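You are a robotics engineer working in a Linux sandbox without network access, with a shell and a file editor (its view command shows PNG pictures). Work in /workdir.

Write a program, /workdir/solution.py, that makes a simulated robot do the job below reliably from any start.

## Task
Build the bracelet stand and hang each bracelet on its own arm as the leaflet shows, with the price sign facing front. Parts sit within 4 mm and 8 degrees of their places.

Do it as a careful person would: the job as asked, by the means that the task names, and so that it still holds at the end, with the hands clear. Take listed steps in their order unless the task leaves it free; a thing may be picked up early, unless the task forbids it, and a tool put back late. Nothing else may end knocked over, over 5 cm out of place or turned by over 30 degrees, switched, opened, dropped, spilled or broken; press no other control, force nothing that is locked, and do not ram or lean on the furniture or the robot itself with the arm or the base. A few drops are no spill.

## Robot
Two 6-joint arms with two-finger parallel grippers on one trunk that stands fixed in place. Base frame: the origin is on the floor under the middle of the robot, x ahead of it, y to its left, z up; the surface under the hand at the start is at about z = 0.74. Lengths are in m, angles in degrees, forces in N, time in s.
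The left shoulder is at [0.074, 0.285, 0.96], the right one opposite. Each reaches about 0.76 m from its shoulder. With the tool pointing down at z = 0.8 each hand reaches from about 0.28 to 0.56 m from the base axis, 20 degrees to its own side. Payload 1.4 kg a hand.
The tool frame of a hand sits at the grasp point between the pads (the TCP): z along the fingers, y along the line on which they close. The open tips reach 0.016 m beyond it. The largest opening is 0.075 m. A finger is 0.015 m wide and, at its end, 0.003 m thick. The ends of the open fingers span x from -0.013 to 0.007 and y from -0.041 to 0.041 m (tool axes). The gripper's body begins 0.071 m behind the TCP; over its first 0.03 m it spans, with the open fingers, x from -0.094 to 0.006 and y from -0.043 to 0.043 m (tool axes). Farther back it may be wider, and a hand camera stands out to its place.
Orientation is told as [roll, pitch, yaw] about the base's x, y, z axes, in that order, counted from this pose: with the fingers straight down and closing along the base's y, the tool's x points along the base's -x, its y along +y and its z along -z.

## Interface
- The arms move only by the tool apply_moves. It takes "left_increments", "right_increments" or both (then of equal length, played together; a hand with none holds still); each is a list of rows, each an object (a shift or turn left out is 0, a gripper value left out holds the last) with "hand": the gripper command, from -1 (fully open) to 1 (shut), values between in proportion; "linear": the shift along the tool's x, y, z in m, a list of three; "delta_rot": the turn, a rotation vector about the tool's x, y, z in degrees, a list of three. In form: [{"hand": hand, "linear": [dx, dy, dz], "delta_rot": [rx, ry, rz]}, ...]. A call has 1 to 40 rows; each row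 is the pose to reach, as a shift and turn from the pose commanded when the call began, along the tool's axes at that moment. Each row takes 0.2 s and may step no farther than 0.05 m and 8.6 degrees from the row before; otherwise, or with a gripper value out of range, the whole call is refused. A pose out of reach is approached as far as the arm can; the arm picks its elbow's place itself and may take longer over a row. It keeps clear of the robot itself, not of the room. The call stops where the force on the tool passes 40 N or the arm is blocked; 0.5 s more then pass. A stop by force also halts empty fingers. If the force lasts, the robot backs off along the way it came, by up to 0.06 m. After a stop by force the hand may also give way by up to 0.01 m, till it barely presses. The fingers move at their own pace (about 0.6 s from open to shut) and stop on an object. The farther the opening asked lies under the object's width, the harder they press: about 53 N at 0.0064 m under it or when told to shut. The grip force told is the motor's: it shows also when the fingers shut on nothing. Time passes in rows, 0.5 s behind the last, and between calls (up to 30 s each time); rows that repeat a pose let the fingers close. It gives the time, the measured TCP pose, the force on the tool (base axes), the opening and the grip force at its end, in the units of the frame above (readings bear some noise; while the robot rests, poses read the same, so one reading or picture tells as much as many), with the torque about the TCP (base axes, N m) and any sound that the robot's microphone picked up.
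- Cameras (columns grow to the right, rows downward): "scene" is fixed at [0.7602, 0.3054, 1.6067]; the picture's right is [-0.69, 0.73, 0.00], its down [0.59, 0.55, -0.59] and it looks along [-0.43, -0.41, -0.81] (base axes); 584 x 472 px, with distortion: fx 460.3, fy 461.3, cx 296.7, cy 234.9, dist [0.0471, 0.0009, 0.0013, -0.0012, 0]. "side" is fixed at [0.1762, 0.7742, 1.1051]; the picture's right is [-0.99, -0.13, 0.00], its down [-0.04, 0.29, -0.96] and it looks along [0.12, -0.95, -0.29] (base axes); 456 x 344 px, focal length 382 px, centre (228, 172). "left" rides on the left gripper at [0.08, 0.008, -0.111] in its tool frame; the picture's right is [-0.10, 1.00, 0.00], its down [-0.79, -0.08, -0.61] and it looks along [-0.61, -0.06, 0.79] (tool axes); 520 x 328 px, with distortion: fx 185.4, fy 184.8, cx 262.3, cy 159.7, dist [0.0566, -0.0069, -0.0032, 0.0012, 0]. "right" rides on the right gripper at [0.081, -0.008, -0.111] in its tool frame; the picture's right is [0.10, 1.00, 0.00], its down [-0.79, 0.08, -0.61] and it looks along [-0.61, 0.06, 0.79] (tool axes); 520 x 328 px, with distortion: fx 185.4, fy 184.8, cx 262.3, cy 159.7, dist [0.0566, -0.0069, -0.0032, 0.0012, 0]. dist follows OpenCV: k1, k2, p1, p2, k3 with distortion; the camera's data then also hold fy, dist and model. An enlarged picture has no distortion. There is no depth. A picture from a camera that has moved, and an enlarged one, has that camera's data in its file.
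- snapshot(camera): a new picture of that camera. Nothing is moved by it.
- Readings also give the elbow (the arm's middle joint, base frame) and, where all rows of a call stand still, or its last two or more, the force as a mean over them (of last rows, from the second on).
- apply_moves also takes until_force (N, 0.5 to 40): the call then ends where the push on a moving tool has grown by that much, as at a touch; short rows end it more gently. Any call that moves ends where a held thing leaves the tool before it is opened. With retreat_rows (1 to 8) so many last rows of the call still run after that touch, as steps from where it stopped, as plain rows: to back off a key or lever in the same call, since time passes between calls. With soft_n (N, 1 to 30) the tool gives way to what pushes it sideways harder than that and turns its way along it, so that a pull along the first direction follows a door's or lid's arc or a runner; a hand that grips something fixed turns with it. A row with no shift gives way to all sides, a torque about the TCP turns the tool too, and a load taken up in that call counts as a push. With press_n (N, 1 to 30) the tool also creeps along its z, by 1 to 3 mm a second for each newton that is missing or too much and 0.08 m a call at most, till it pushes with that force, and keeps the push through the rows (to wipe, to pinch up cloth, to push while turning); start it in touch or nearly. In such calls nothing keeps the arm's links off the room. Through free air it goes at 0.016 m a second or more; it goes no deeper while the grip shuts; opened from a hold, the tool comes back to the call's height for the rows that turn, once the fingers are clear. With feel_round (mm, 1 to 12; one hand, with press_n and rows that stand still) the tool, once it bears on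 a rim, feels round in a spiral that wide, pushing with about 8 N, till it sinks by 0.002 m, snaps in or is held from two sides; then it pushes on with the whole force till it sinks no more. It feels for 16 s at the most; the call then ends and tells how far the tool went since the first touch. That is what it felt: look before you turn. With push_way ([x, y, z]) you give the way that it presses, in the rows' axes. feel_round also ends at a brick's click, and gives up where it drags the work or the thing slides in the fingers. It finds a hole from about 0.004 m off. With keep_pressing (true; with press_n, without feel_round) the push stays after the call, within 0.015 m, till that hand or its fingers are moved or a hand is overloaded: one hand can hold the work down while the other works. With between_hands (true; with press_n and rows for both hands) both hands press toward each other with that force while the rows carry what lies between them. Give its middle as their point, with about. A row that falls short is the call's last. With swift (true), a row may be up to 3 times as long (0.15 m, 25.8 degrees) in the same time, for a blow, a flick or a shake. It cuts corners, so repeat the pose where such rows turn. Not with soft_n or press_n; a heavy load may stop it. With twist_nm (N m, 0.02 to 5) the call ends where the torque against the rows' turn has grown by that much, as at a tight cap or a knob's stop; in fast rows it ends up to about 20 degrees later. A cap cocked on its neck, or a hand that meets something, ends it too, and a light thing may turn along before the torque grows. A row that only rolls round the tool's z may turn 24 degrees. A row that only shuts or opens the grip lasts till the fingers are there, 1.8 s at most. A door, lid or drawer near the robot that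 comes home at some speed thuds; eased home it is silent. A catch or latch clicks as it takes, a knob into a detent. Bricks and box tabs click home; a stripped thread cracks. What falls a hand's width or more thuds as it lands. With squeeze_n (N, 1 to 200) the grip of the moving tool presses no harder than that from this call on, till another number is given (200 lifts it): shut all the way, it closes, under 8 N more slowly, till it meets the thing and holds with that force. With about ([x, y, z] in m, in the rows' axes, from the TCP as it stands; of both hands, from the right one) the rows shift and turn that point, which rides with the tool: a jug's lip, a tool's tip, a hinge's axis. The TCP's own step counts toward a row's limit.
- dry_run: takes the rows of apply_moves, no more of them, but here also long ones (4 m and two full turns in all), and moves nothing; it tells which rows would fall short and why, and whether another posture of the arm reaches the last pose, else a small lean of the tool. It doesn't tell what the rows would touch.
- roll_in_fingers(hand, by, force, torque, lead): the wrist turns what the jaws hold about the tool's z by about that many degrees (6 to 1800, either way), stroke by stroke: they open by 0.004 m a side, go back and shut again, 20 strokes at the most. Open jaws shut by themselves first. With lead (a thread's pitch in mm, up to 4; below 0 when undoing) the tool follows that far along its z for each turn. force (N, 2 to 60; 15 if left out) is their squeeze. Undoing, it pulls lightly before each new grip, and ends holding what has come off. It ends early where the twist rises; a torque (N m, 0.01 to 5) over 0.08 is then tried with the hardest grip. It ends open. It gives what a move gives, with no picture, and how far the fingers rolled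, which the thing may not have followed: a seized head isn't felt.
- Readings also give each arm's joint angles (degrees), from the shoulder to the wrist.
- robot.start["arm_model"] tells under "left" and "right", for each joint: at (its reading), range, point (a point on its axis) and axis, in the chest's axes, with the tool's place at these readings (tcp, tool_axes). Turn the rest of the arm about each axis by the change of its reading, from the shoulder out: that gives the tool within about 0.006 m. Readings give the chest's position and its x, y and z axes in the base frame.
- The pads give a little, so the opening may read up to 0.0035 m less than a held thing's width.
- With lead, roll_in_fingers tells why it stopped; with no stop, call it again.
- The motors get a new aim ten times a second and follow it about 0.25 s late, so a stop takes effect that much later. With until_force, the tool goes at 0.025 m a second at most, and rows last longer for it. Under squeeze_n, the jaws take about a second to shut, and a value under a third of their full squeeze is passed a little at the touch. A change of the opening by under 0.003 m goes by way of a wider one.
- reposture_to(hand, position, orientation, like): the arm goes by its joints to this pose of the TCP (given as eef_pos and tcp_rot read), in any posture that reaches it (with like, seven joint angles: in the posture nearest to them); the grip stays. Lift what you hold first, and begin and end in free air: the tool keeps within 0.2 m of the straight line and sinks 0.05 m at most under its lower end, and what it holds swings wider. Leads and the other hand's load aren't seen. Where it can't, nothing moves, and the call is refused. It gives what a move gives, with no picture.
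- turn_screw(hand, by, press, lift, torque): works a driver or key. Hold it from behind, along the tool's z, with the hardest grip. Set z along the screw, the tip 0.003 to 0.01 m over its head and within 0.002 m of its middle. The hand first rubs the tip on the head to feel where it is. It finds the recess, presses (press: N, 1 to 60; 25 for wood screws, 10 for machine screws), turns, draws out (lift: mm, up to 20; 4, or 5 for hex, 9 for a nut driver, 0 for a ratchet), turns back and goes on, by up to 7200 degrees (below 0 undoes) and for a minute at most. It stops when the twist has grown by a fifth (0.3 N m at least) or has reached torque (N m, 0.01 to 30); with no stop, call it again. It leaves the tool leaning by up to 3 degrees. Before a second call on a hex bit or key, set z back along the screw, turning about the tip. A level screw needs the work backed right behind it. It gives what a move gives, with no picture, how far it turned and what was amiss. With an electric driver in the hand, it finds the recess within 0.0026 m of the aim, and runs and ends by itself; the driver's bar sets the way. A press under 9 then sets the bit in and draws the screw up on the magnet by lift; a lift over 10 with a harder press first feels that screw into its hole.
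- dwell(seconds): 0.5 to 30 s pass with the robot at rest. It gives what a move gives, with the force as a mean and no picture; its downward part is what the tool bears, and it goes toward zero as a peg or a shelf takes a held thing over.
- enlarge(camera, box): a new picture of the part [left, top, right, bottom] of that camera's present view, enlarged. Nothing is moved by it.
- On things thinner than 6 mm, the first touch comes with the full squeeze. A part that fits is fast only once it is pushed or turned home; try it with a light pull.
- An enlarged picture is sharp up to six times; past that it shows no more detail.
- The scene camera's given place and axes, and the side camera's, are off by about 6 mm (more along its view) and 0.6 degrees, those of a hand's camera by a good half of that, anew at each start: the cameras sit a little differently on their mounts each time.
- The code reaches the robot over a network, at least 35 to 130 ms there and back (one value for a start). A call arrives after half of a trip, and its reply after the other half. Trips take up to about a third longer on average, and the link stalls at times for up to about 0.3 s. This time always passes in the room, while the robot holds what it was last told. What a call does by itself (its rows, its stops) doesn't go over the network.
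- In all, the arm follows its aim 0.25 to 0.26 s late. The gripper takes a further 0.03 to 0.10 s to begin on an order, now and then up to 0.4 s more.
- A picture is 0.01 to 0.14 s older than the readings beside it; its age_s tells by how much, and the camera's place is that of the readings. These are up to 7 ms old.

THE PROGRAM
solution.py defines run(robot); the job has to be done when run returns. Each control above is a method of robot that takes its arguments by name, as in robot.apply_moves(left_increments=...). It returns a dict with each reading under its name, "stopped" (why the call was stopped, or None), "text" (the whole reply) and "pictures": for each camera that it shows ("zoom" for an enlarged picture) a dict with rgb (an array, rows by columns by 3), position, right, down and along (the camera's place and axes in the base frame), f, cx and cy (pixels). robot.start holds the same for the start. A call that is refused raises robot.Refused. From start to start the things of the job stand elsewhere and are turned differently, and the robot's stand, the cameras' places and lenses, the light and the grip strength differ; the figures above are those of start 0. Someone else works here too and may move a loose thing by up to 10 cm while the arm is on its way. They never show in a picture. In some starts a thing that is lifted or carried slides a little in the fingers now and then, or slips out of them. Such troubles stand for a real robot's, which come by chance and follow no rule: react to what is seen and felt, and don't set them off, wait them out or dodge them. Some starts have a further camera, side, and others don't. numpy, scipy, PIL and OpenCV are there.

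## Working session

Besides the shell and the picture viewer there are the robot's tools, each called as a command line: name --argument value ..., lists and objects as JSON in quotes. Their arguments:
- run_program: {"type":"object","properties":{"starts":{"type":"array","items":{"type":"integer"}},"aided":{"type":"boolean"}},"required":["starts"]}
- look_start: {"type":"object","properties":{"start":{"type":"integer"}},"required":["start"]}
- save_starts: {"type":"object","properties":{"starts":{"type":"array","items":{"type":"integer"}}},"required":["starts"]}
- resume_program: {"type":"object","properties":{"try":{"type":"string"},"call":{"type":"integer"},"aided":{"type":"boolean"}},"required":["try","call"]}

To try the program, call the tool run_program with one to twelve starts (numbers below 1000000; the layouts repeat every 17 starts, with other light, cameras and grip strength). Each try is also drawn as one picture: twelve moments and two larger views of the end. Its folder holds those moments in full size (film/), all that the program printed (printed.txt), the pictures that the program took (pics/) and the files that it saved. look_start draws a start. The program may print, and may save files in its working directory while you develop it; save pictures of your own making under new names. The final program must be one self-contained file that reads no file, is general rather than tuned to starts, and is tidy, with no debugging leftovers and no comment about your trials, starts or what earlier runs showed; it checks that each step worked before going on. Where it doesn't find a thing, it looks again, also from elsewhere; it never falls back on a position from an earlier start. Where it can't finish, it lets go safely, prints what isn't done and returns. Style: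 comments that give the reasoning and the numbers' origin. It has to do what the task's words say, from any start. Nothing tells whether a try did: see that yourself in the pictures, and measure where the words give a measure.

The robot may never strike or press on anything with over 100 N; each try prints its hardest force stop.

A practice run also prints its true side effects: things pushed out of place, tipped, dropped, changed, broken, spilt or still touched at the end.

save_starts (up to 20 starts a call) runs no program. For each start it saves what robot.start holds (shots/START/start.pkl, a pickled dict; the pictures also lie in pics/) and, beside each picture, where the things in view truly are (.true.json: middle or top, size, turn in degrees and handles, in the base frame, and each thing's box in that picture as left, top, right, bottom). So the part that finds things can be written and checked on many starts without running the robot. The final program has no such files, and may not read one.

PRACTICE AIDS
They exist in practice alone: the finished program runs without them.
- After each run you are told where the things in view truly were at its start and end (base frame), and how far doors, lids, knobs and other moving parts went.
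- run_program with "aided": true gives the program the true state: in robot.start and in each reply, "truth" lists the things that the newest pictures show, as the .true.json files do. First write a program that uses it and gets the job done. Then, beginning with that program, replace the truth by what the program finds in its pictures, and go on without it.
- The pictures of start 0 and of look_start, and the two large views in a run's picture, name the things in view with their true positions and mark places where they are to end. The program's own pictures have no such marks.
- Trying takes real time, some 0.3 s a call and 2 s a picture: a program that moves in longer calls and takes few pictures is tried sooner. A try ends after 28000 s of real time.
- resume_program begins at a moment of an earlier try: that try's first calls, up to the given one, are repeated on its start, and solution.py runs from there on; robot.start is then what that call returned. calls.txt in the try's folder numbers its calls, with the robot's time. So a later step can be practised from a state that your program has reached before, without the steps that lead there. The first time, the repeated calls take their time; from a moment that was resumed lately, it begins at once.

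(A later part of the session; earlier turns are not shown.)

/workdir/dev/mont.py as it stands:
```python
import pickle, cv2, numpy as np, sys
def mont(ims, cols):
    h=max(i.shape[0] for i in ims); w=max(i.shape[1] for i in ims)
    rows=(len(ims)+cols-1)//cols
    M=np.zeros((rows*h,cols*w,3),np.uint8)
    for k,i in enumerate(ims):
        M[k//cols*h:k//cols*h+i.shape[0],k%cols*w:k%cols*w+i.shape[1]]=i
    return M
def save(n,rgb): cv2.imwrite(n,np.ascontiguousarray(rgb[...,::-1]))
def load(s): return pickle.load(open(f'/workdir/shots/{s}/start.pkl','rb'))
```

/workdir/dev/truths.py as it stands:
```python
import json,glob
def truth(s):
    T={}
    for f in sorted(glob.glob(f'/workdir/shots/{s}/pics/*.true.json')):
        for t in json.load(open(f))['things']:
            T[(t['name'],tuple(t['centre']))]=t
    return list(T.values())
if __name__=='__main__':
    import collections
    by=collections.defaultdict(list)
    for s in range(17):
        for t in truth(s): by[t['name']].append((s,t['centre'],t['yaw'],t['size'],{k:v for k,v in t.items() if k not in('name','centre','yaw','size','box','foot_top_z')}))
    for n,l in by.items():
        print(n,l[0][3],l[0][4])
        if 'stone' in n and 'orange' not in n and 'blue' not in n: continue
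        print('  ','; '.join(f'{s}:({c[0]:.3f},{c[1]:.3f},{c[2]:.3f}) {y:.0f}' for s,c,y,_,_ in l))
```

View /workdir/start0/pics/000_scene.png

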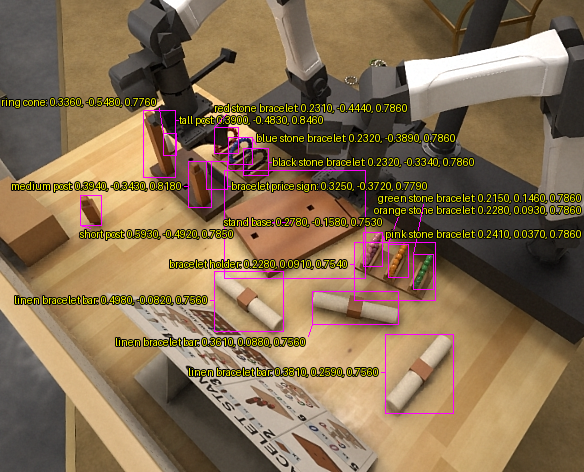

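```bash
cd /workdir/dev; python truths.py; cat t5.py; cat dims.py
```

```text
stand base [0.2, 0.26, 0.026] {'tilt': 0}
   0:(0.278,-0.158,0.753) -104; 1:(0.476,0.041,0.753) 87; 2:(0.311,-0.024,0.753) -90; 3:(0.349,-0.124,0.753) -96; 4:(0.373,-0.040,0.753) -98; 5:(0.476,-0.159,0.753) -83; 6:(0.317,-0.002,0.753) -89; 7:(0.506,-0.150,0.753) -96; 8:(0.466,-0.098,0.753) -88; 9:(0.388,-0.011,0.753) -79; 10:(0.423,-0.020,0.753) -86; 11:(0.467,-0.113,0.753) 82; 12:(0.418,-0.097,0.753) -86; 13:(0.327,-0.083,0.753) 88; 14:(0.428,0.013,0.753) -91; 15:(0.333,0.029,0.753) -87; 16:(0.533,-0.117,0.753) -94
short post [0.024, 0.024, 0.09] {'tilt': 0}
   0:(0.593,-0.492,0.785) 150; 1:(0.292,-0.088,0.785) 7; 2:(0.347,-0.238,0.785) -173; 3:(0.666,-0.324,0.785) -137; 4:(0.592,-0.120,0.785) 94; 5:(0.460,-0.317,0.785) -179; 6:(0.324,-0.321,0.785) -62; 7:(0.550,-0.567,0.785) 143; 8:(0.725,-0.495,0.785) 77; 9:(0.426,-0.277,0.785) 124; 10:(0.250,-0.251,0.785) -147; 11:(0.477,-0.401,0.785) -10; 12:(0.750,-0.299,0.785) 102; 13:(0.357,-0.271,0.785) -35; 14:(0.289,-0.167,0.785) 82; 15:(0.295,-0.398,0.785) 15; 16:(0.340,-0.203,0.785) -34
linen bracelet bar [0.172, 0.033, 0.033] {'tilt': 0}
   0:(0.361,0.088,0.756) -60; 0:(0.381,0.259,0.756) -1; 0:(0.498,-0.082,0.756) 93; 1:(0.464,0.258,0.756) -93; 1:(0.527,0.256,0.756) 93; 1:(0.606,0.280,0.756) -75; 2:(0.398,0.225,0.756) -86; 2:(0.539,0.028,0.756) 93; 2:(0.471,0.207,0.756) 96; 3:(0.399,0.131,0.756) -90; 3:(0.451,0.212,0.756) 92; 3:(0.517,0.218,0.756) -88; 4:(0.423,0.193,0.756) -88; 4:(0.492,0.222,0.756) -82; 4:(0.591,0.087,0.756) -88; 5:(0.450,0.086,0.756) -97; 5:(0.534,0.106,0.756) -88; 5:(0.617,0.105,0.756) -89; 6:(0.560,0.147,0.756) 92; 6:(0.353,0.204,0.756) -82; 6:(0.503,0.147,0.756) -91; 7:(0.547,0.079,0.756) -74; 7:(0.342,0.185,0.756) 84; 7:(0.686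,0.097,0.756) 71; 8:(0.452,0.151,0.756) -96; 8:(0.529,0.113,0.756) -80; 8:(0.606,0.168,0.756) 85; 9:(0.426,0.267,0.756) -93; 9:(0.497,0.271,0.756) -101; 9:(0.591,0.128,0.756) 79; 10:(0.397,0.252,0.756) -84; 10:(0.466,0.242,0.756) -84; 10:(0.552,0.208,0.756) 70; 11:(0.339,0.211,0.756) -89; 11:(0.539,0.147,0.756) -93; 11:(0.623,0.129,0.756) 94; 12:(0.488,0.134,0.756) -101; 12:(0.449,0.310,0.756) -175; 12:(0.603,0.119,0.756) -93; 13:(0.521,-0.009,0.756) -91; 13:(0.422,0.247,0.756) 77; 13:(0.518,0.200,0.756) -103; 14:(0.479,0.239,0.756) -76; 14:(0.587,0.237,0.756) 105; 14:(0.521,0.391,0.756) -170; 15:(0.381,0.245,0.756) -70; 15:(0.545,0.038,0.756) 93; 15:(0.287,0.379,0.756) -170; 16:(0.500,0.184,0.756) -90; 16:(0.569,0.150,0.756) -84; 16:(0.641,0.103,0.756) -89
medium post [0.024, 0.024, 0.144] {'tilt': 0}
   0:(0.394,-0.343,0.818) -91; 1:(0.602,-0.174,0.818) -75; 2:(0.522,-0.231,0.818) -93; 3:(0.469,-0.301,0.818) -97; 4:(0.553,-0.271,0.818) -103; 5:(0.590,-0.361,0.818) -86; 6:(0.628,-0.180,0.818) -112; 7:(0.644,-0.330,0.818) -97; 8:(0.536,-0.337,0.818) -79; 9:(0.604,-0.212,0.818) -108; 10:(0.540,-0.276,0.818) -113; 11:(0.613,-0.311,0.818) -73; 12:(0.543,-0.280,0.818) -81; 13:(0.517,-0.264,0.818) -99; 14:(0.699,-0.146,0.818) -91; 15:(0.468,-0.158,0.818) -84; 16:(0.623,-0.303,0.818) -70
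tall post [0.024, 0.024, 0.199] {'tilt': 0}
   0:(0.390,-0.483,0.846) -91; 1:(0.638,-0.309,0.846) -75; 2:(0.514,-0.371,0.846) -93; 3:(0.451,-0.440,0.846) -97; 4:(0.521,-0.407,0.846) -103; 5:(0.601,-0.501,0.846) -86; 6:(0.574,-0.309,0.846) -112; 7:(0.627,-0.469,0.846) -97; 8:(0.562,-0.475,0.846) -79; 9:(0.561,-0.345,0.846) -108; 10:(0.485,-0.404,0.846) -113; 11:(0.654,-0.445,0.846) -73; 12:(0.565,-0.419,0.846) -81; 13:(0.495,-0.403,0.846) -99; 14:(0.697,-0.286,0.846) -91; 15:(0.483,-0.297,0.846) -84; 16:(0.671,-0.435,0.846) -70
red stone bracelet [0.011, 0.08, 0.08] {'tilt': 2}
orange stone bracelet [0.011, 0.08, 0.08] {'tilt': 2}
   0:(0.228,0.093,0.786) -77; 1:(0.372,0.323,0.786) -77; 2:(0.246,0.222,0.786) -89; 3:(0.268,0.095,0.786) -80; 4:(0.319,0.223,0.786) -70; 5:(0.336,0.080,0.786) -70; 6:(0.240,0.239,0.786) -90; 7:(0.427,0.101,0.786) -92; 8:(0.352,0.177,0.786) -91; 9:(0.331,0.227,0.786) -96; 10:(0.280,0.235,0.786) -98; 11:(0.448,0.187,0.786) -94; 12:(0.334,0.145,0.786) -105; 13:(0.296,0.202,0.786) -93; 14:(0.356,0.222,0.786) -111; 15:(0.275,0.236,0.786) -90; 16:(0.384,0.116,0.786) -108
green stone bracelet [0.011, 0.08, 0.08] {'tilt': 2}
black stone bracelet [0.011, 0.08, 0.08] {'tilt': 2}
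blue stone bracelet [0.011, 0.08, 0.08] {'tilt': 2}
   0:(0.232,-0.389,0.786) -91; 1:(0.428,-0.176,0.786) -78; 2:(0.224,-0.315,0.786) -78; 3:(0.255,-0.347,0.786) -87; 4:(0.315,-0.316,0.786) -68; 5:(0.370,-0.378,0.786) -108; 6:(0.226,-0.225,0.786) -101; 7:(0.445,-0.374,0.786) -80; 8:(0.367,-0.315,0.786) -96; 9:(0.287,-0.269,0.786) -69; 10:(0.325,-0.249,0.786) -89; 11:(0.348,-0.358,0.786) -91; 12:(0.314,-0.346,0.786) -91; 13:(0.278,-0.324,0.786) -84; 14:(0.394,-0.278,0.786) -106; 15:(0.281,-0.224,0.786) -116; 16:(0.436,-0.334,0.786) -74
pink stone bracelet [0.011, 0.08, 0.08] {'tilt': 2}
bracelet price sign [0.07, 0.003, 0.05] {'tilt': 0}
   0:(0.325,-0.372,0.779) -91; 1:(0.544,-0.220,0.779) -75; 2:(0.452,-0.257,0.779) -93; 3:(0.398,-0.322,0.779) -97; 4:(0.480,-0.284,0.779) -103; 5:(0.525,-0.396,0.779) -86; 6:(0.553,-0.181,0.779) -112; 7:(0.573,-0.351,0.779) -97; 8:(0.475,-0.379,0.779) -79; 9:(0.530,-0.219,0.779) -108; 10:(0.466,-0.276,0.779) -113; 11:(0.556,-0.359,0.779) -73; 12:(0.480,-0.321,0.779) -81; 13:(0.445,-0.283,0.779) -99; 14:(0.630,-0.175,0.779) -91; 15:(0.403,-0.195,0.779) -84; 16:(0.569,-0.355,0.779) -70
ring cone [0.028, 0.028, 0.072] {'tilt': 0}
   0:(0.336,-0.548,0.776) 177; 1:(0.280,-0.269,0.776) 105; 2:(0.596,-0.202,0.776) 135; 3:(0.595,-0.289,0.776) -142; 4:(0.640,-0.279,0.776) 77; 5:(0.635,-0.418,0.776) 85; 6:(0.551,-0.098,0.776) -109; 7:(0.448,-0.498,0.776) -129; 8:(0.652,-0.372,0.776) -80; 9:(0.394,-0.374,0.776) -26; 10:(0.441,-0.231,0.776) 105; 11:(0.443,-0.280,0.776) 98; 12:(0.484,-0.525,0.776) -177; 13:(0.193,-0.320,0.776) 113; 14:(0.464,-0.152,0.776) -134; 15:(0.559,-0.321,0.776) 145; 16:(0.336,-0.435,0.776) 98
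bracelet holder [0.156, 0.072, 0.029] {'tilt': 0}
   0:(0.228,0.091,0.754) -77; 1:(0.372,0.322,0.754) -77; 2:(0.246,0.221,0.754) -89; 3:(0.268,0.094,0.754) -80; 4:(0.319,0.222,0.754) -70; 5:(0.369,-0.379,0.754) -108; 6:(0.240,0.238,0.754) -90; 7:(0.446,-0.375,0.754) -80; 8:(0.352,0.176,0.754) -91; 9:(0.331,0.226,0.754) -96; 10:(0.280,0.233,0.754) -98; 11:(0.348,-0.359,0.754) -91; 12:(0.333,0.144,0.754) -105; 13:(0.296,0.200,0.754) -93; 14:(0.394,-0.279,0.754) -106; 15:(0.275,0.235,0.754) -90; 16:(0.436,-0.335,0.754) -74
from dims import *
from truths import truth
def und(p):
    p=dict(p); K=np.array([[p['f'],0,p['cx']],[0,p['f'],p['cy']],[0,0,1]]); K0=K.copy();K0[1,1]=p.get('fy',p['f'])
    p['rgb']=cv2.undistort(p['rgb'],K0,np.array(p.get('dist',[0.]*5)),None,K); p.pop('dist',0); return p
def rackpose(s):
    T={t['name']:t for t in truth(s)}; a,b=np.array(T['medium post']['centre']),np.array(T['tall post']['centre']); d=b-a
    return pose(rz(np.degrees(np.arctan2(d[1],d[0]))),[*(a+b)[:2]/2,.74])
def rack(x):
    x0,x1,y0,y1,h,hw,cx,cy,cr=x
    return Shape([Solid([[a,b,c] for a in(x0,x1) for b in(y0,y1) for c in(0,h)])],[rect(hw,hw,h),circ(cr,h,(cx,cy),12)])
if __name__=='__main__':
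    V=[];occ=[]
    x0=np.array([-100,100,-92,25,24,18,55,-68,6.])
    PM,PT=post(np.array([144.5,18,18,24,14,1.5,1])/1000),post(np.array([199.5,18,18,24,14,1.5,1])/1000)
    for s,c in [(3,'scene'),(9,'scene'),(13,'scene'),(0,'scene'),(15,'scene'),(8,'scene'),(8,'side'),(9,'side'),(13,'side'),(4,'scene')]:
        p=und(load(s)['pictures'][c]); T=inv(campose(p))@rackpose(s)
        # the posts fix the camera's error
        S=Shape(sum([[Solid(o.V+[dx,0,.006]) for o in P.solids[:2]] for P,dx in((PM,-.07),(PT,.07))],[]))
        T=coarse(p,S,T,.02,.004); V.append([p,T]); occ.append([(S,T)])
    x=dimfit(rack,x0,V,Ls=(8,8,6,6,4,4,3,3),prior=10,pw=(.002,.004),occ=occ)
    ims=[]
    for (p,T),o in zip(V[:6],occ):
        im=draw(p,[(rack(x/1000),T)]+o,3); u=pix(p,tr(T,np.array([[0,-.03,.06]])))[0]*3
        x0=int(np.clip(u[0]-250,0,im.shape[1]-500)); y0=int(np.clip(u[1]-250,0,im.shape[0]-500)); ims.append(im[y0:y0+500,x0:x0+500])
    save('../v/a.png',mont(ims,3))
    Z=pickle.load(open('../runs/004_start9/z.pkl','rb'))
    def holder(x):
        L,W,h,H,gap,th,wl=x
        return Shape([Solid(rect(L,W,0)+rect(L,W,h))]+[Solid(rect(th,wl,h,(c+s*(gap+th)/2,0))+rect(th,wl,H,(c+s*(gap+th)/2,0))) for c in(-.055,0,.055) for s in(1,-1)])
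    c,t,p=Z[11]; x0=np.array([156,72,6,29,13,4,72.]); V=[[p,coarse(p,holder(x0/1000),inv(campose(p))@pose(rz(t['yaw']),[*t['centre'][:2],.74]))]]
    dimfit(holder,x0,V)
from vis import *
from mont import *
np.set_printoptions(precision=2,suppress=True,linewidth=200)
def dimfit(make,x0,views,Ls=(8,6,4,3,3),prior=3.,pw=(.003,.01),occ=None):
    """views: list of [pic,Tco]; x in mm. joint gauss-newton on shape + poses"""
    x=np.array(x0,float); nx=len(x); T0=[v[1].copy() for v in views]
    for L in Ls:
        sh=make(x/1000); rows=[]
        shs=[make((x+np.eye(nx)[k]*.05)/1000) for k in range(nx)]
        H=np.zeros((nx+6*len(views),)*2); b=np.zeros(len(H)); rs=[]
        for vi,(p,T) in enumerate(views):
            P,u,n,K=sample(p,sh,T,occ[vi] if occ else (),step=3); s,g=profiles(p,u,n,L); d,w=peaks(s,g); sig=max(L*.35,.8)
            W=w*np.exp(-.5*(d/sig)**2); tot=W.sum(1); res=(W*d).sum(1)/(tot+1e-9); wt=tot/(tot+.3)
            c=tr(T,P); gr=np.c_[n,-(n*c[:,:2]).sum(1)/c[:,2]]*p['f']/c[:,2:]
            Jm=np.zeros((len(P),len(H))); Jm[:,nx+6*vi:nx+6*vi+6]=np.c_[gr,np.cross(c-T[:3,3],gr)]
            # displacement of each sample with each dimension: via nearest edge's end vertices
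            V=np.vstack([o.V for o in sh.solids]+sh.marks); A,B,_=sh.edges(inv(T)[:3,3])
            t=np.clip(((P[:,None]-A)*(B-A)).sum(2)/((B-A)**2).sum(1),0,1); dd=np.linalg.norm(A+t[...,None]*(B-A)-P[:,None],axis=2); e=dd.argmin(1); t=t[np.arange(len(P)),e][:,None]
            off=np.cumsum([0]+[len(o.V) for o in sh.solids]+[sum(map(len,sh.marks))]); own=np.searchsorted(off,np.arange(len(V)),'right')-1; own[own==len(sh.solids)]=-1
            pen=(own[None]!=K[:,None])*1.
            ia=(np.linalg.norm(A[e][:,None]-V,axis=2)+pen).argmin(1); ib=(np.linalg.norm(B[e][:,None]-V,axis=2)+pen).argmin(1)
            for k in range(nx):
                dV=(np.vstack([o.V for o in shs[k].solids]+shs[k].marks)-V)/.05
                Jm[:,k]=(((1-t)*dV[ia]+t*dV[ib])@T[:3,:3].T*gr).sum(1)
            H+=Jm.T@(wt[:,None]*Jm)/2; b+=Jm.T@(wt*res)/2; rs.append(((wt>.3).mean(),np.sqrt((wt*res**2).sum()/wt.sum())))
            sl=slice(nx+6*vi,nx+6*vi+6); Wp=np.diag([1/pw[0]**2]*3+[1/pw[1]**2]*3); H[sl,sl]+=Wp; b[sl]+=Wp@np.r_[T0[vi][:3,3]-T[:3,3],logr(T0[vi][:3,:3]@T[:3,:3].T)]
        H[:nx,:nx]+=np.diag(1/(np.ones(nx)*prior)**2); b[:nx]+=(x0-x)/np.array(prior)**2
        dx=np.linalg.solve(H,b); x+=dx[:nx]
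        for vi,v in enumerate(views):
            d=dx[nx+6*vi:nx+6*vi+6]; v[1]=pose(rotv(d[3:])@v[1][:3,:3],v[1][:3,3]+d[:3])
    print(x,'+-',np.sqrt(np.diag(np.linalg.inv(H)))[:nx],'\n  ',np.array(rs).T)
    return x
def coarse(p,sh,T,R=.012,st=.002):
    best=None
    P,u,n,K=sample(p,sh,T); L=int(R*1.5*p['f']/T[2,3])+3; s,g=profiles(p,u,n,L); g=np.minimum(g,.15)
    for dx in np.arange(-R,R+1e-9,st/4):
        for dy in np.arange(-R,R+1e-9,st/4):
            i=np.clip(np.round((n@[dx,dy]*p['f']/T[2,3]+L)*2).astype(int),0,len(s)-1); v=g[np.arange(len(g)),i].mean()
            if best is None or v>best[0]: best=v,dx,dy
    return pose(p=[best[1],best[2],0])@T
def oct_(w,r,z): return rect(w,w-2*r,z)+rect(w-2*r,w,z)
def post(x):
    L,lo,hi,w,t,ch,r=x
    return Shape([Solid(rect(w,w,lo)+rect(w,w,L-hi)),Solid(rect(t,t,L-hi)+rect(t,t,L-ch)+rect(t-2*ch,t-2*ch,L)),Solid(rect(t,t,lo)+rect(t,t,ch)+rect(t-2*ch,t-2*ch,0))])
def cone(x):
    L,pg,co,rc,r0,r1,rp=x
    return Shape([Solid(circ(rc,pg)+circ(rc,pg+co)),Solid(circ(r0,pg+co)+circ(r1,L-.0015)+circ(r1-.0012,L-.0003),'linen'),Solid(circ(rp-.001,0)+circ(rp,.001)+circ(rp,pg))])
def bar(x):
    r,b,w,h,L,zc=x
    Y=lambda P:(np.array(P)[:,[2,0,1]]+[0,0,zc]).tolist()
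    return Shape([Solid(rect(b,w,0)+rect(b,w,h))]+[Solid(Y(circ(r,s*b/2)+circ(r,s*(L-.003))+circ(r-.0009,s*(L-.0009))+circ(r-.003,s*L)),'linen') for s in(1,-1)])
if __name__=='__main__':
    Z=pickle.load(open('../runs/004_start9/z.pkl','rb'))
    def views(ids,sh):
        out=[]
        for i in ids:
            c,t,p=Z[i]; out.append([p,coarse(p,sh,inv(campose(p))@pose(rz(t['yaw']),[*t['centre'][:2],t['foot_top_z'][0]]))])
        return out
    for mk,x0,ids in [(post,[89.5,17.5,17.5,24,14,1.5,1],(14,2)),(cone,[72,12,12,14,12.5,4.5,5],(22,10)),(bar,[15.5,28,33,33,86,16.5],(3,5,7))]:
        x0=np.array(x0,float); dimfit(mk,x0,views(ids,mk(x0/1000)))
    def cb(x): return Shape([Solid([[a,b,c] for a in x[:2] for b in(-x[2],x[2]) for c in x[3:5]])])
    V=[]
    for s in (0,1,4,9,10,12,16,15,13,2):
        p=dict(load(s)['pictures']['scene']); K=np.array([[p['f'],0,p['cx']],[0,p['f'],p['cy']],[0,0,1]]); K0=K.copy();K0[1,1]=p.get('fy',p['f'])
        p['rgb']=cv2.undistort(p['rgb'],K0,np.array(p.get('dist',[0.]*5)),None,K); V.append([p,inv(campose(p))])
    x=dimfit(cb,np.array([-50,145,450,775,850.]),V,Ls=(12,12,8,8,6,6,4,4,3,3),prior=30,pw=(.012,.01))
    save('../v/a.png',mont([draw(p,[(cb(x/1000),T)],1) for p,T in V[:6]],3))
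```

```bash
cd /workdir/dev; cat > t6.py <<'E'
from vis import *
from mont import *
import pickle
ims=[]
for s in range(17):
    Z=pickle.load(open(f'../data/survey{s}.pkl','rb'))
    V=[z for z in Z if z[1]=='view' and z[0]=='left']
    p=V[2][3]
    ims.append(np.ascontiguousarray(p['rgb'][::-1,::-1][:150,130:520]))
save('../v/a.png',mont(ims,4))
E
python t6.py
```

```text
(no output)
```

View /workdir/v/a.png

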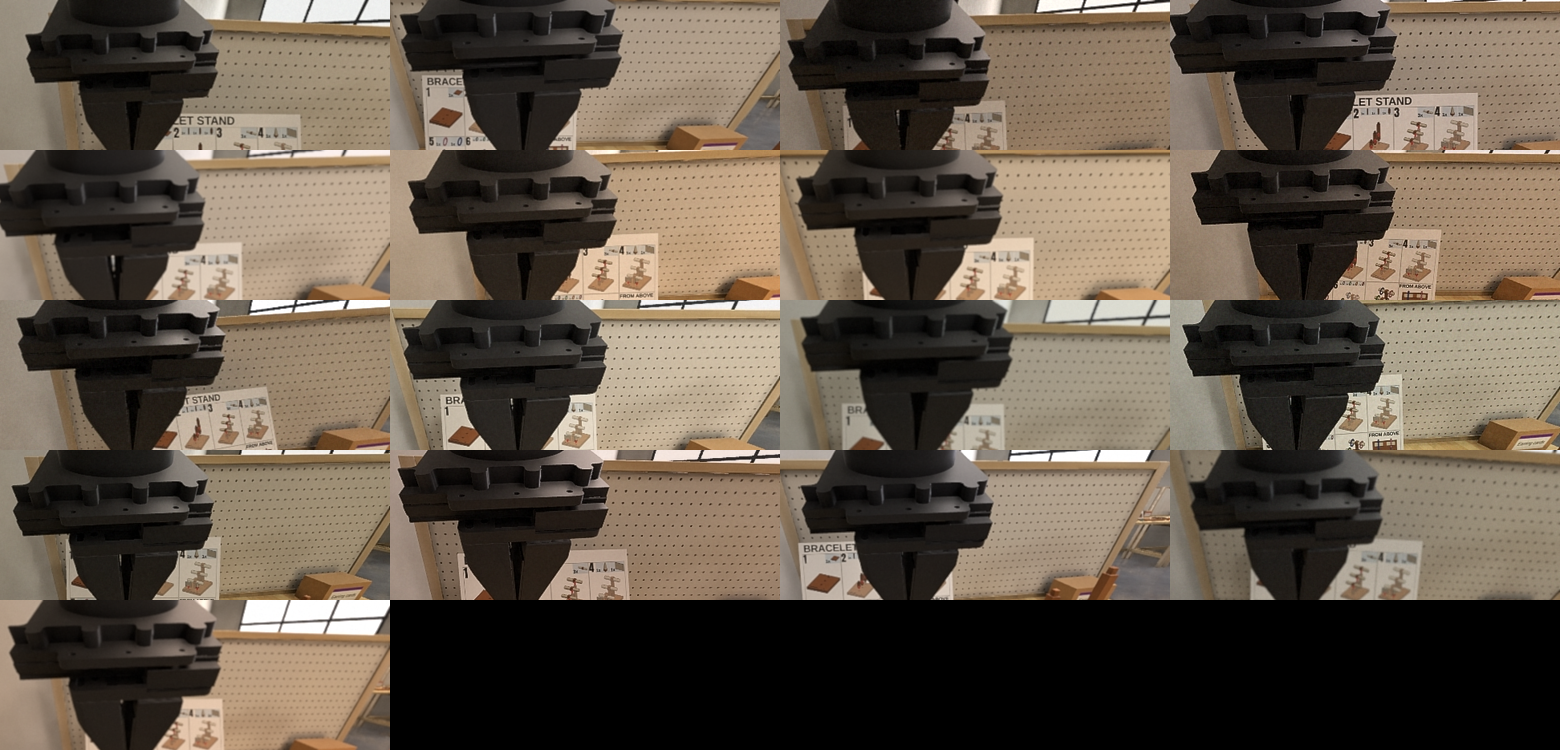

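```bash
cd /workdir/dev; cat > t6.py <<'E'
from vis import *
from mont import *
import pickle
ims=[]
for s in range(17):
    Z=pickle.load(open(f'../data/survey{s}.pkl','rb'))
    V=[z for z in Z if z[1]=='view' and z[0]=='left']
    p=V[5][3]
    ims.append(np.ascontiguousarray(cv2.resize(p['rgb'][::-1,::-1][40:190,40:260],None,fx=1.6,fy=1.6,interpolation=cv2.INTER_CUBIC)))
save('../v/a.png',mont(ims,5))
E
python t6.py
```

```text
(no output)
```

View /workdir/v/a.png

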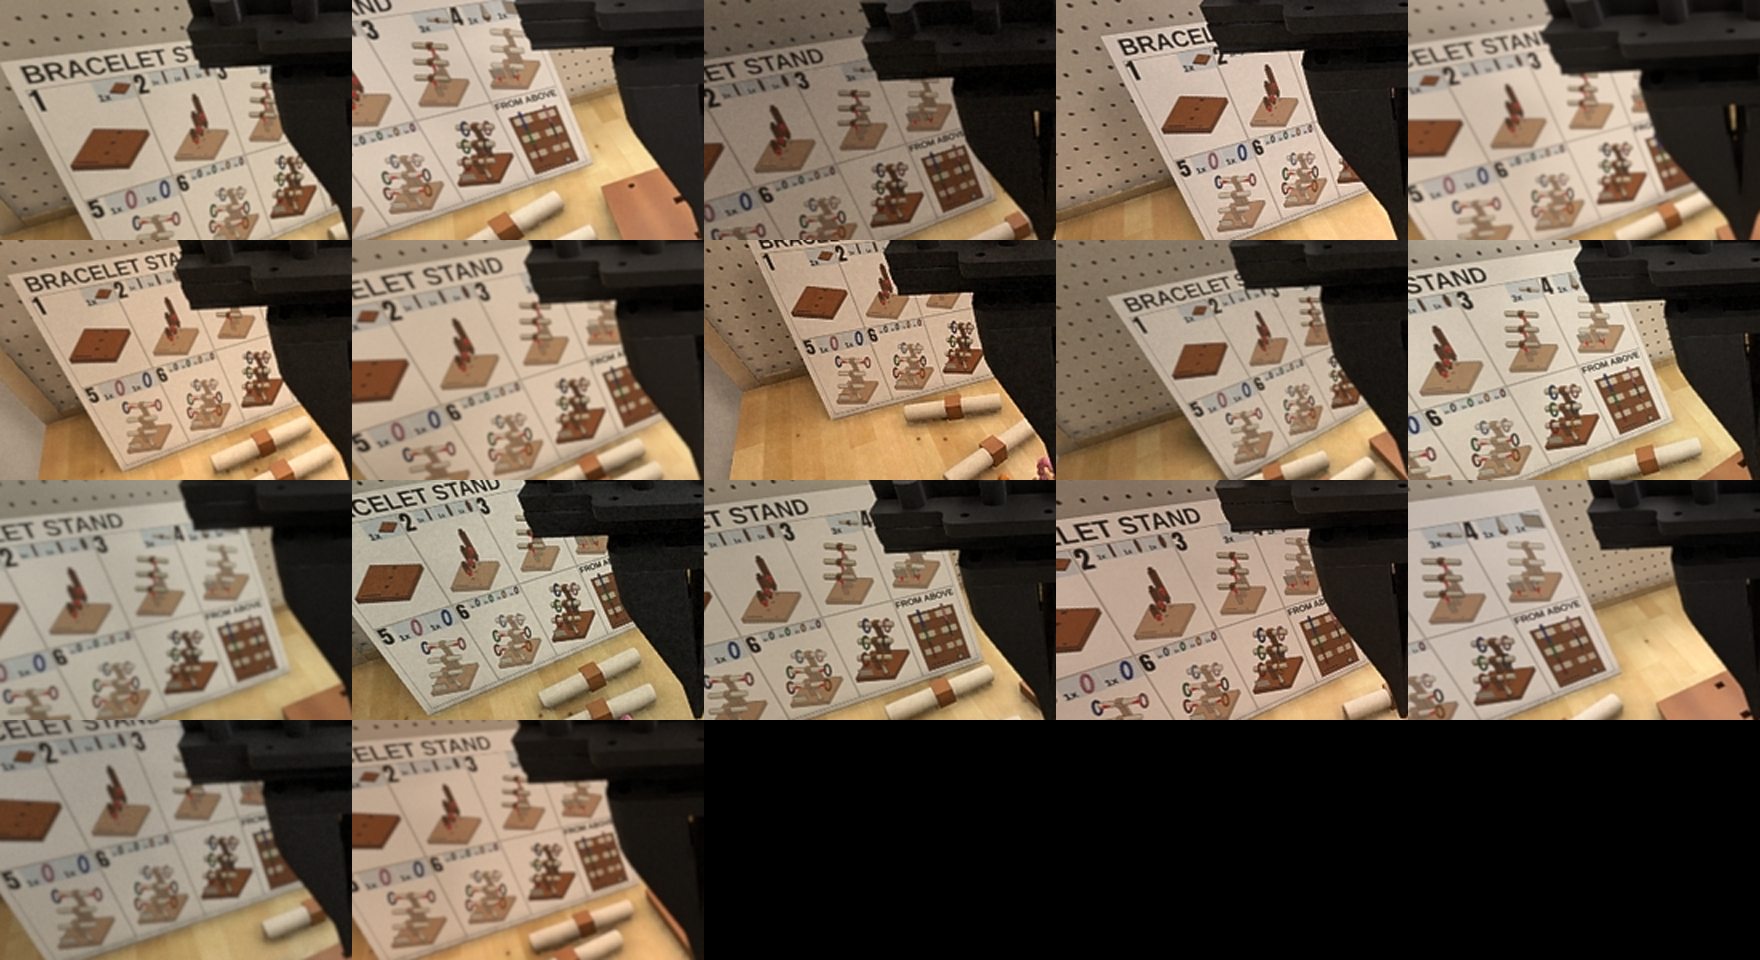

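save_starts --starts '[17,34,51,18,35,24,41,31]'

```text
shots/17: start.pkl, pics/000_scene.true.json, pics/000_right.true.json, pics/000_left.true.json, pics/000_side.true.json
shots/34: start.pkl, pics/000_scene.true.json, pics/000_right.true.json, pics/000_left.true.json, pics/000_side.true.json
shots/51: start.pkl, pics/000_scene.true.json, pics/000_right.true.json, pics/000_left.true.json, pics/000_side.true.json
shots/18: start.pkl, pics/000_scene.true.json, pics/000_right.true.json, pics/000_left.true.json, pics/000_side.true.json
shots/35: start.pkl, pics/000_scene.true.json, pics/000_right.true.json, pics/000_left.true.json, pics/000_side.true.json
shots/24: start.pkl, pics/000_scene.true.json, pics/000_right.true.json, pics/000_left.true.json, pics/000_side.true.json
shots/41: start.pkl, pics/000_scene.true.json, pics/000_right.true.json, pics/000_left.true.json, pics/000_side.true.json
shots/31: start.pkl, pics/000_scene.true.json, pics/000_right.true.json, pics/000_left.true.json, pics/000_side.true.json
```

```bash
cd /workdir/dev; cat > t7.py <<'E'
from truths import truth
from mont import *
for grp in [(0,17,34,51),(1,18,35),(7,24,41),(14,31)]:
    for s in grp:
        T=truth(s); st=load(s)
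        print(s,[ (t['name'][:6],t['centre'][:2],t['yaw']) for t in sorted(T,key=lambda t:t['name']) if t['name'] in('stand base','ring cone','short post','tall post','orange stone bracelet')], st['chest position'], list(st['pictures']), [round(x,2) for x in st['pictures']['scene']['position']])
E
python t7.py
```

```text
0 [('orange', [0.228, 0.093], -77.0), ('ring c', [0.336, -0.548], 177.0), ('short ', [0.593, -0.492], 150.0), ('stand ', [0.278, -0.158], -104.0), ('tall p', [0.39, -0.483], -91.0)] [-0.0001, 0.0001, 0.9599] ['scene', 'right', 'left', 'side'] [np.float64(0.76), np.float64(0.31), np.float64(1.61)]
17 [('orange', [0.228, 0.093], -77.0), ('ring c', [0.336, -0.548], 177.0), ('short ', [0.593, -0.492], 150.0), ('stand ', [0.278, -0.158], -104.0), ('tall p', [0.39, -0.483], -91.0)] [-0.0002, 0.0, 0.96] ['scene', 'right', 'left', 'side'] [np.float64(0.02), np.float64(-0.01), np.float64(1.48)]
34 [('orange', [0.228, 0.093], -77.0), ('ring c', [0.336, -0.548], 177.0), ('short ', [0.593, -0.492], 150.0), ('stand ', [0.278, -0.158], -104.0), ('tall p', [0.39, -0.483], -91.0)] [0.0, -0.0001, 0.96] ['scene', 'right', 'left', 'side'] [np.float64(0.05), np.float64(-0.92), np.float64(1.4)]
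51 [('orange', [0.228, 0.093], -77.0), ('ring c', [0.336, -0.548], 177.0), ('short ', [0.593, -0.492], 150.0), ('stand ', [0.278, -0.158], -104.0), ('tall p', [0.39, -0.483], -91.0)] [0.0001, 0.0, 0.9602] ['scene', 'right', 'left', 'side'] [np.float64(0.72), np.float64(0.45), np.float64(1.52)]
1 [('orange', [0.372, 0.323], -77.0), ('ring c', [0.28, -0.269], 105.0), ('short ', [0.292, -0.088], 7.0), ('stand ', [0.476, 0.041], 87.0), ('tall p', [0.638, -0.309], -75.0)] [0.0, -0.0001, 0.9601] ['scene', 'right', 'left', 'side'] [np.float64(-0.36), np.float64(0.89), np.float64(2.25)]
18 [('orange', [0.372, 0.323], -77.0), ('ring c', [0.28, -0.269], 105.0), ('short ', [0.292, -0.088], 7.0), ('stand ', [0.476, 0.041], 87.0), ('tall p', [0.638, -0.31], -75.0)] [-0.0, -0.0001, 0.9599] ['scene', 'right', 'left', 'side'] [np.float64(0.73), np.float64(0.57), np.float64(1.71)]
35 [('orange', [0.372, 0.323], -77.0), ('ring c', [0.28, -0.269], 105.0), ('short ', [0.292, -0.088], 7.0), ('stand ', [0.476, 0.041], 87.0), ('tall p', [0.638, -0.31], -75.0)] [-0.0, -0.0001, 0.9598] ['scene', 'right', 'left', 'side'] [np.float64(0.92), np.float64(0.56), np.float64(1.6)]
7 [('orange', [0.427, 0.101], -92.0), ('ring c', [0.448, -0.498], -129.0), ('short ', [0.55, -0.567], 143.0), ('stand ', [0.506, -0.15], -96.0), ('tall p', [0.627, -0.469], -97.0)] [0.0, 0.0002, 0.96] ['scene', 'right', 'left', 'side'] [np.float64(0.41), np.float64(0.75), np.float64(1.49)]
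24 [('orange', [0.427, 0.101], -92.0), ('ring c', [0.448, -0.498], -129.0), ('short ', [0.55, -0.567], 143.0), ('stand ', [0.506, -0.15], -96.0), ('tall p', [0.627, -0.469], -97.0)] [0.0, 0.0001, 0.9599] ['scene', 'right', 'left', 'side'] [np.float64(0.14), np.float64(0.42), np.float64(1.72)]
41 [('orange', [0.427, 0.101], -92.0), ('ring c', [0.448, -0.498], -129.0), ('short ', [0.55, -0.567], 143.0), ('stand ', [0.506, -0.15], -96.0), ('tall p', [0.627, -0.469], -97.0)] [0.0, -0.0001, 0.96] ['scene', 'right', 'left', 'side'] [np.float64(0.22), np.float64(0.51), np.float64(1.69)]
14 [('orange', [0.356, 0.222], -111.0), ('ring c', [0.464, -0.152], -134.0), ('short ', [0.289, -0.167], 82.0), ('stand ', [0.428, 0.013], -91.0), ('tall p', [0.697, -0.286], -91.0)] [-0.0, 0.0, 0.9603] ['scene', 'right', 'left', 'side'] [np.float64(0.12), np.float64(0.85), np.float64(1.41)]
31 [('orange', [0.356, 0.222], -111.0), ('ring c', [0.464, -0.152], -134.0), ('short ', [0.289, -0.167], 82.0), ('stand ', [0.428, 0.013], -91.0), ('tall p', [0.697, -0.286], -91.0)] [-0.0001, -0.0, 0.9599] ['scene', 'right', 'left', 'side'] [np.float64(0.67), np.float64(-0.67), np.float64(1.58)]
```

look_start --start 34

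```text
t: 0.0
left_eef_pos: [0.2716, 0.0317, 0.9624]
left_tcp_rot: [0.3, -0.5, -0.9]
left_wrist_force: [0.5, 0.7, -1.0]
left_moment: [-0.02, 0.01, 0.02]
left_grip_width: 0.0749
left_grip_force: 0.0
left_joint angles: [46.7, 21.8, 0.0, 82.4, 75.6, 90.6, 45.8]
left_elbow: [0.1411, 0.2139, 1.2049]
right_eef_pos: [0.2951, -0.2624, 1.0188]
right_tcp_rot: [0.7, 0.0, 0.3]
right_wrist_force: [-0.2, -0.5, 0.1]
right_moment: [-0.02, -0.01, 0.02]
right_grip_width: 0.0749
right_grip_force: 0.0
right_joint angles: [7.3, 2.5, 0.0, 93.3, 84.2, 89.3, 7.0]
right_elbow: [0.091, -0.296, 1.2239]
chest position: [0.0, -0.0001, 0.96]
chest axes: [[1.0, 0.0, 0.0], [0.0, 1.0, 0.0], [0.0, 0.0, 1.0]]
pictures: runs/011_start34/pics/000_scene.png, runs/011_start34/pics/000_right.png, runs/011_start34/pics/000_left.png, runs/011_start34/pics/000_side.png
```

View /workdir/runs/011_start34/pics/000_scene.png

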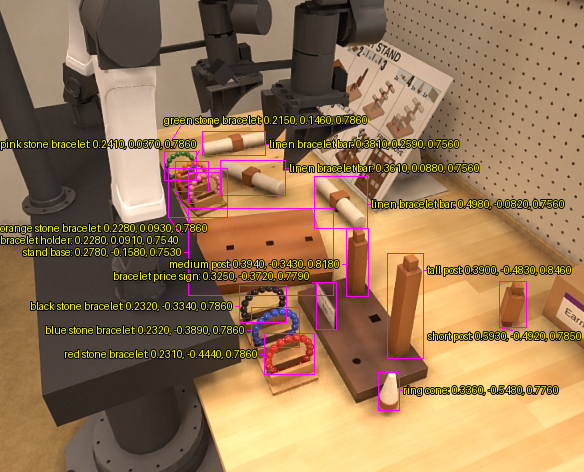

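```bash
cd /workdir/dev; cat > t6.py <<'E'
from vis import *
from mont import *
import pickle
Z=pickle.load(open('../runs/007_start0/z.pkl','rb'))
print([(type(z),len(z)) for z in Z]); 
for z in Z: print([ (x if isinstance(x,str) else type(x).__name__) for x in z])
S=pickle.load(open('../data/survey3.pkl','rb'))
ims=[z[3]['rgb'] for z in S if z[1] in('open','shut')][:3]
ims+=[load(3)['pictures']['left']['rgb']]
ims+=[[x for x in z if isinstance(x,dict) and 'rgb' in x][0]['rgb'] for z in Z[:5]]
save('../v/a.png',mont([i[:344,:520] for i in ims],3))
E
python t6.py
```

```text
[(<class 'tuple'>, 7), (<class 'tuple'>, 7), (<class 'tuple'>, 7), (<class 'tuple'>, 7), (<class 'tuple'>, 7), (<class 'tuple'>, 2), (<class 'tuple'>, 3), (<class 'tuple'>, 3), (<class 'tuple'>, 4)]
['g', 'int', 'int', 'dict', 'dict', 'dict', 'dict']
['g', 'int', 'int', 'dict', 'dict', 'dict', 'dict']
['g', 'int', 'int', 'dict', 'dict', 'dict', 'dict']
['g', 'int', 'int', 'dict', 'dict', 'dict', 'dict']
['g', 'int', 'float', 'dict', 'dict', 'dict', 'dict']
['w', 'dict']
['l', 'dict', 'dict']
['l', 'dict', 'dict']
['s', 'dict', 'dict', 'dict']
```

View /workdir/v/a.png

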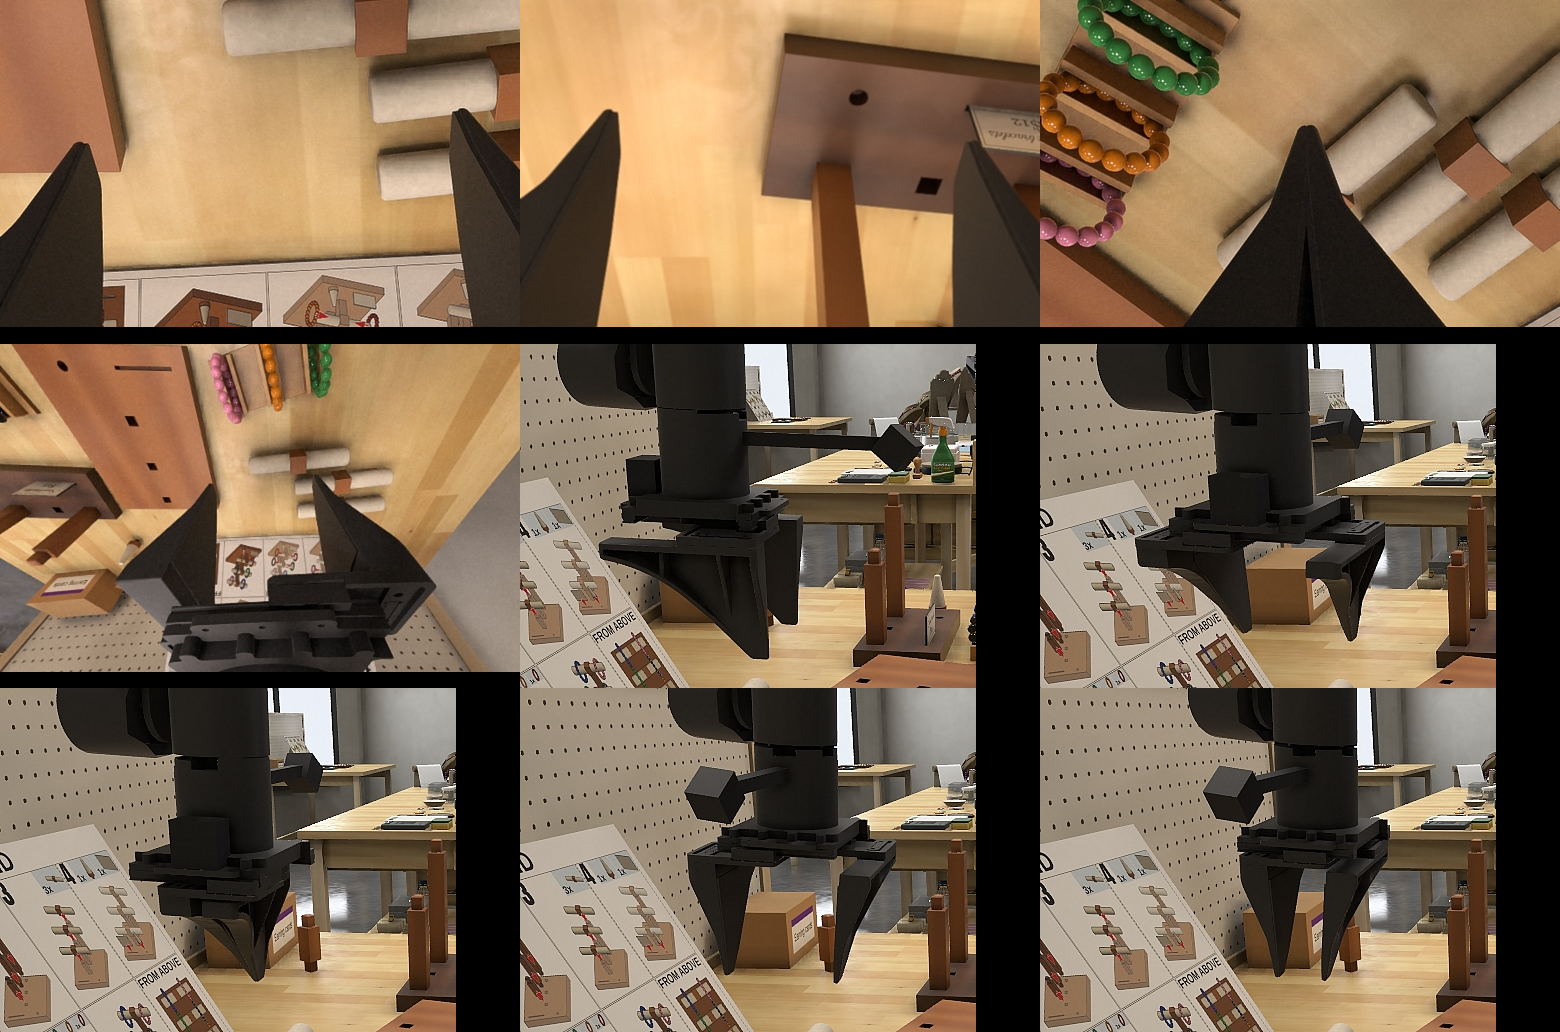

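```bash
cd /workdir/dev; cat t2.py; python t2.py 2>&1 | tail -40
```

```text
from vis import *
import pickle
from scipy.optimize import least_squares
np.set_printoptions(precision=2,suppress=True,linewidth=200)
res=pickle.load(open('err14.pkl','rb'))
def axes(h,a):
    R=rz(a[0]); p=np.array([.06,.3*SIDE[h],.96]);P=[p];A=[np.array([0,0,1.])]; p=p+R@[.02,0,0];P.append(p);A.append(R[:,1])
    R=R@ry(a[1]); p=p+R@[0,0,UP];P.append(p);A.append(R[:,1])
    R=R@ry(a[2]-90); p=p+R@[.245,0,.06];P.append(p);A.append(R[:,1])
    R=R@ry(a[3]-90); p=p+R@[0,0,-.074];P.append(p);A.append(-R[:,0])
    R=R@rx(-a[4]);P.append(p);A.append(-R[:,2])
    return np.array(P),np.array(A),R
def grav(h,a):
    P,A,R=axes(h,a)
    ms=[(1.2,(P[1]+P[2])/2,1),(1.,(P[2]+P[3])/2,2),(.45,P[4],3),(1.0,P[4]+R@[0,0,-.06],5)]
    return np.array([sum(A[j]@np.cross(c-P[j],[0,0,-9.8*m]) for m,c,k in ms if k>=j) for j in range(6)])
for h in SIDE:
    D=[];prev=None
    for hh,C,r,x in res:
        if hh!=h: continue
        a=ik(h,read(r,h)); ac=ik(h,C)
        if prev is None: sg=np.zeros(6)
        else: sg=np.clip(sg+(a-prev)/.3,-1,1)
        prev=a
        if x is not None and x[2]>.75: D.append((a,sg.copy(),x[0],x[1],grav(h,a),a-ac))
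    print(h,len(D))
    def model(x,use):
        out=[]
        for a,sg,Tc,M,g,_ in D:
            b=a+x[:6]+use[0]*x[6:12]*g+use[1]*x[12:18]*sg+use[2]*x[30:36]*np.sign(g)
            T=fk(h,b)@pose(rotv(np.radians(x[21:24])),x[18:21]/1000)@M
            Tc=pose(rz(x[26]),[.428+x[24]/1000,.013+x[25]/1000,0])@pose(p=[-.428,-.013,0])@Tc
            E=inv(T@inv(M))@Tc@inv(M); out.append(np.r_[E[:3,3]*1000,np.degrees(logr(E[:3,:3]))])
        return np.array(out)
    for use in [(0,0,0),(1,0,0),(1,1,0),(1,1,1)]:
        f=lambda x:np.r_[(model(x,use)*[1,1,1,4,4,4]).ravel(),x[:18]/3,x[18:21]/3,x[21:24]/.5,x[24:26]/.3,x[26]/.3,x[27:]/3]
        x=least_squares(f,np.zeros(36),loss='soft_l1').x
        print(use,'rms',model(x,use).std(0),'\n   off',x[:6],'comp',x[6:12],'back',x[12:18],'mount',x[18:24],'base',x[24:27],x[30:])
    dq=np.array([d[5] for d in D]); sg=np.array([d[1] for d in D]); g=np.array([d[4] for d in D])
    for j in range(6):
        A=np.c_[np.ones(len(D)),sg[:,j],g[:,j]]; c=np.linalg.lstsq(A,dq[:,j],rcond=None)[0]; print('  j',j,'read-cmd',c,'res %.2f'%(dq[:,j]-A@c).std(),'g',g[:,j].mean().round(2))
left 48
(0, 0, 0) rms [1.32 2.41 1.96 0.45 0.45 0.3 ] 
   off [-0.16 -0.12  0.57 -0.75  0.24  3.94] comp [-0.  0. -0. -0.  0. -0.] back [ 0. -0.  0. -0.  0. -0.] mount [ 3.94  1.74 -6.23  0.28 -0.33  0.03] base [ 0.32 -0.14 -0.98] [0. 0. 0. 0. 0. 0.]
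(1, 0, 0) rms [1.38 2.33 1.72 0.43 0.37 0.29] 
   off [-0.12 -0.72  3.23 -0.22  0.32  4.04] comp [ 0.    0.04 -0.65  1.64  1.86 -0.  ] back [-0. -0. -0.  0. -0. -0.] mount [ 4.01  1.81 -1.83  0.15 -0.38  0.03] base [ 0.14 -0.06 -1.05] [0. 0. 0. 0. 0. 0.]
(1, 1, 0) rms [1.27 2.18 1.68 0.41 0.32 0.23] 
   off [-0.09 -0.53  2.44  0.02  0.35  4.27] comp [ 0.    0.03 -0.54  1.36  1.08  0.  ] back [-0.17 -0.04 -0.08 -0.16 -0.17 -0.17] mount [ 4.1   1.94 -1.85  0.12 -0.45  0.03] base [ 0.37 -0.15 -1.24] [0. 0. 0. 0. 0. 0.]
(1, 1, 1) rms [1.23 2.2  1.69 0.4  0.32 0.22] 
   off [-0.1  -0.21  1.39 -0.1   0.37  4.31] comp [ 0.    0.03 -0.59  1.04  0.85  0.  ] back [-0.17 -0.03 -0.06 -0.13 -0.16 -0.17] mount [ 4.16  2.16 -2.3   0.08 -0.44  0.03] base [ 0.35 -0.15 -1.28] [ 0.   -0.21  1.39  0.18  0.03 -0.03]
  j 0 read-cmd [-0.03 -0.44  0.  ] res 0.17 g 0.0
  j 1 read-cmd [-0.15 -1.29  0.04] res 0.44 g 8.2
  j 2 read-cmd [ 0.51 -0.91 -0.07] res 0.50 g 5.02
  j 3 read-cmd [-0.05 -0.84  0.61] res 0.69 g 0.29
  j 4 read-cmd [ 0.05 -0.66  3.53] res 0.42 g -0.0
  j 5 read-cmd [ 0.01 -1.82  0.  ] res 0.80 g -0.0
right 48
(0, 0, 0) rms [1.78 1.95 1.79 0.41 0.51 0.32] 
   off [ 0.21 -0.14  0.17 -2.73  0.32  2.36] comp [ 0. -0. -0. -0.  0.  0.] back [0. 0. 0. 0. 0. 0.] mount [ 0.51  4.19  0.01 -0.69 -0.55 -0.  ] base [12.76  0.83 -0.38] [0. 0. 0. 0. 0. 0.]
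(1, 0, 0) rms [1.68 1.9  1.54 0.43 0.47 0.32] 
   off [ 0.71 -3.53  1.79 -2.65  0.47  2.5 ] comp [-0.    0.21 -0.11  1.13  3.06  0.  ] back [ 0. -0. -0. -0. -0. -0.] mount [ 0.41  4.01  5.35 -0.78 -0.39  0.  ] base [ 7.    0.47 -0.02] [0. 0. 0. 0. 0. 0.]
(1, 1, 0) rms [1.52 1.78 1.51 0.39 0.43 0.25] 
   off [ 0.63 -3.23  1.62 -2.36  0.42  2.53] comp [ 0.    0.21 -0.16  0.78  2.06  0.  ] back [-0.11 -0.04 -0.04 -0.21 -0.14 -0.2 ] mount [ 0.61  4.32  5.44 -0.79 -0.39  0.  ] base [ 8.34  0.62 -0.15] [0. 0. 0. 0. 0. 0.]
(1, 1, 1) rms [1.5  1.77 1.52 0.4  0.43 0.25] 
   off [ 0.64 -1.62  0.86 -2.39  0.42  2.54] comp [-0.    0.21 -0.17  0.76  1.77  0.  ] back [-0.12 -0.04 -0.04 -0.22 -0.14 -0.2 ] mount [ 0.62  4.31  5.4  -0.78 -0.38  0.  ] base [ 8.25  0.62 -0.16] [ 0.   -1.62  0.86  0.03  0.03 -0.02]
  j 0 read-cmd [-0.06 -0.42  0.  ] res 0.13 g 0.0
  j 1 read-cmd [-1.36 -1.45  0.17] res 0.50 g 8.37
  j 2 read-cmd [ 1.05 -1.08 -0.21] res 0.33 g 5.1
  j 3 read-cmd [ 0.14 -1.36 -0.07] res 0.77 g 0.38
  j 4 read-cmd [-0.   -0.95  1.17] res 0.34 g -0.03
  j 5 read-cmd [-0.13 -1.48  0.  ] res 0.75 g 0.0
```

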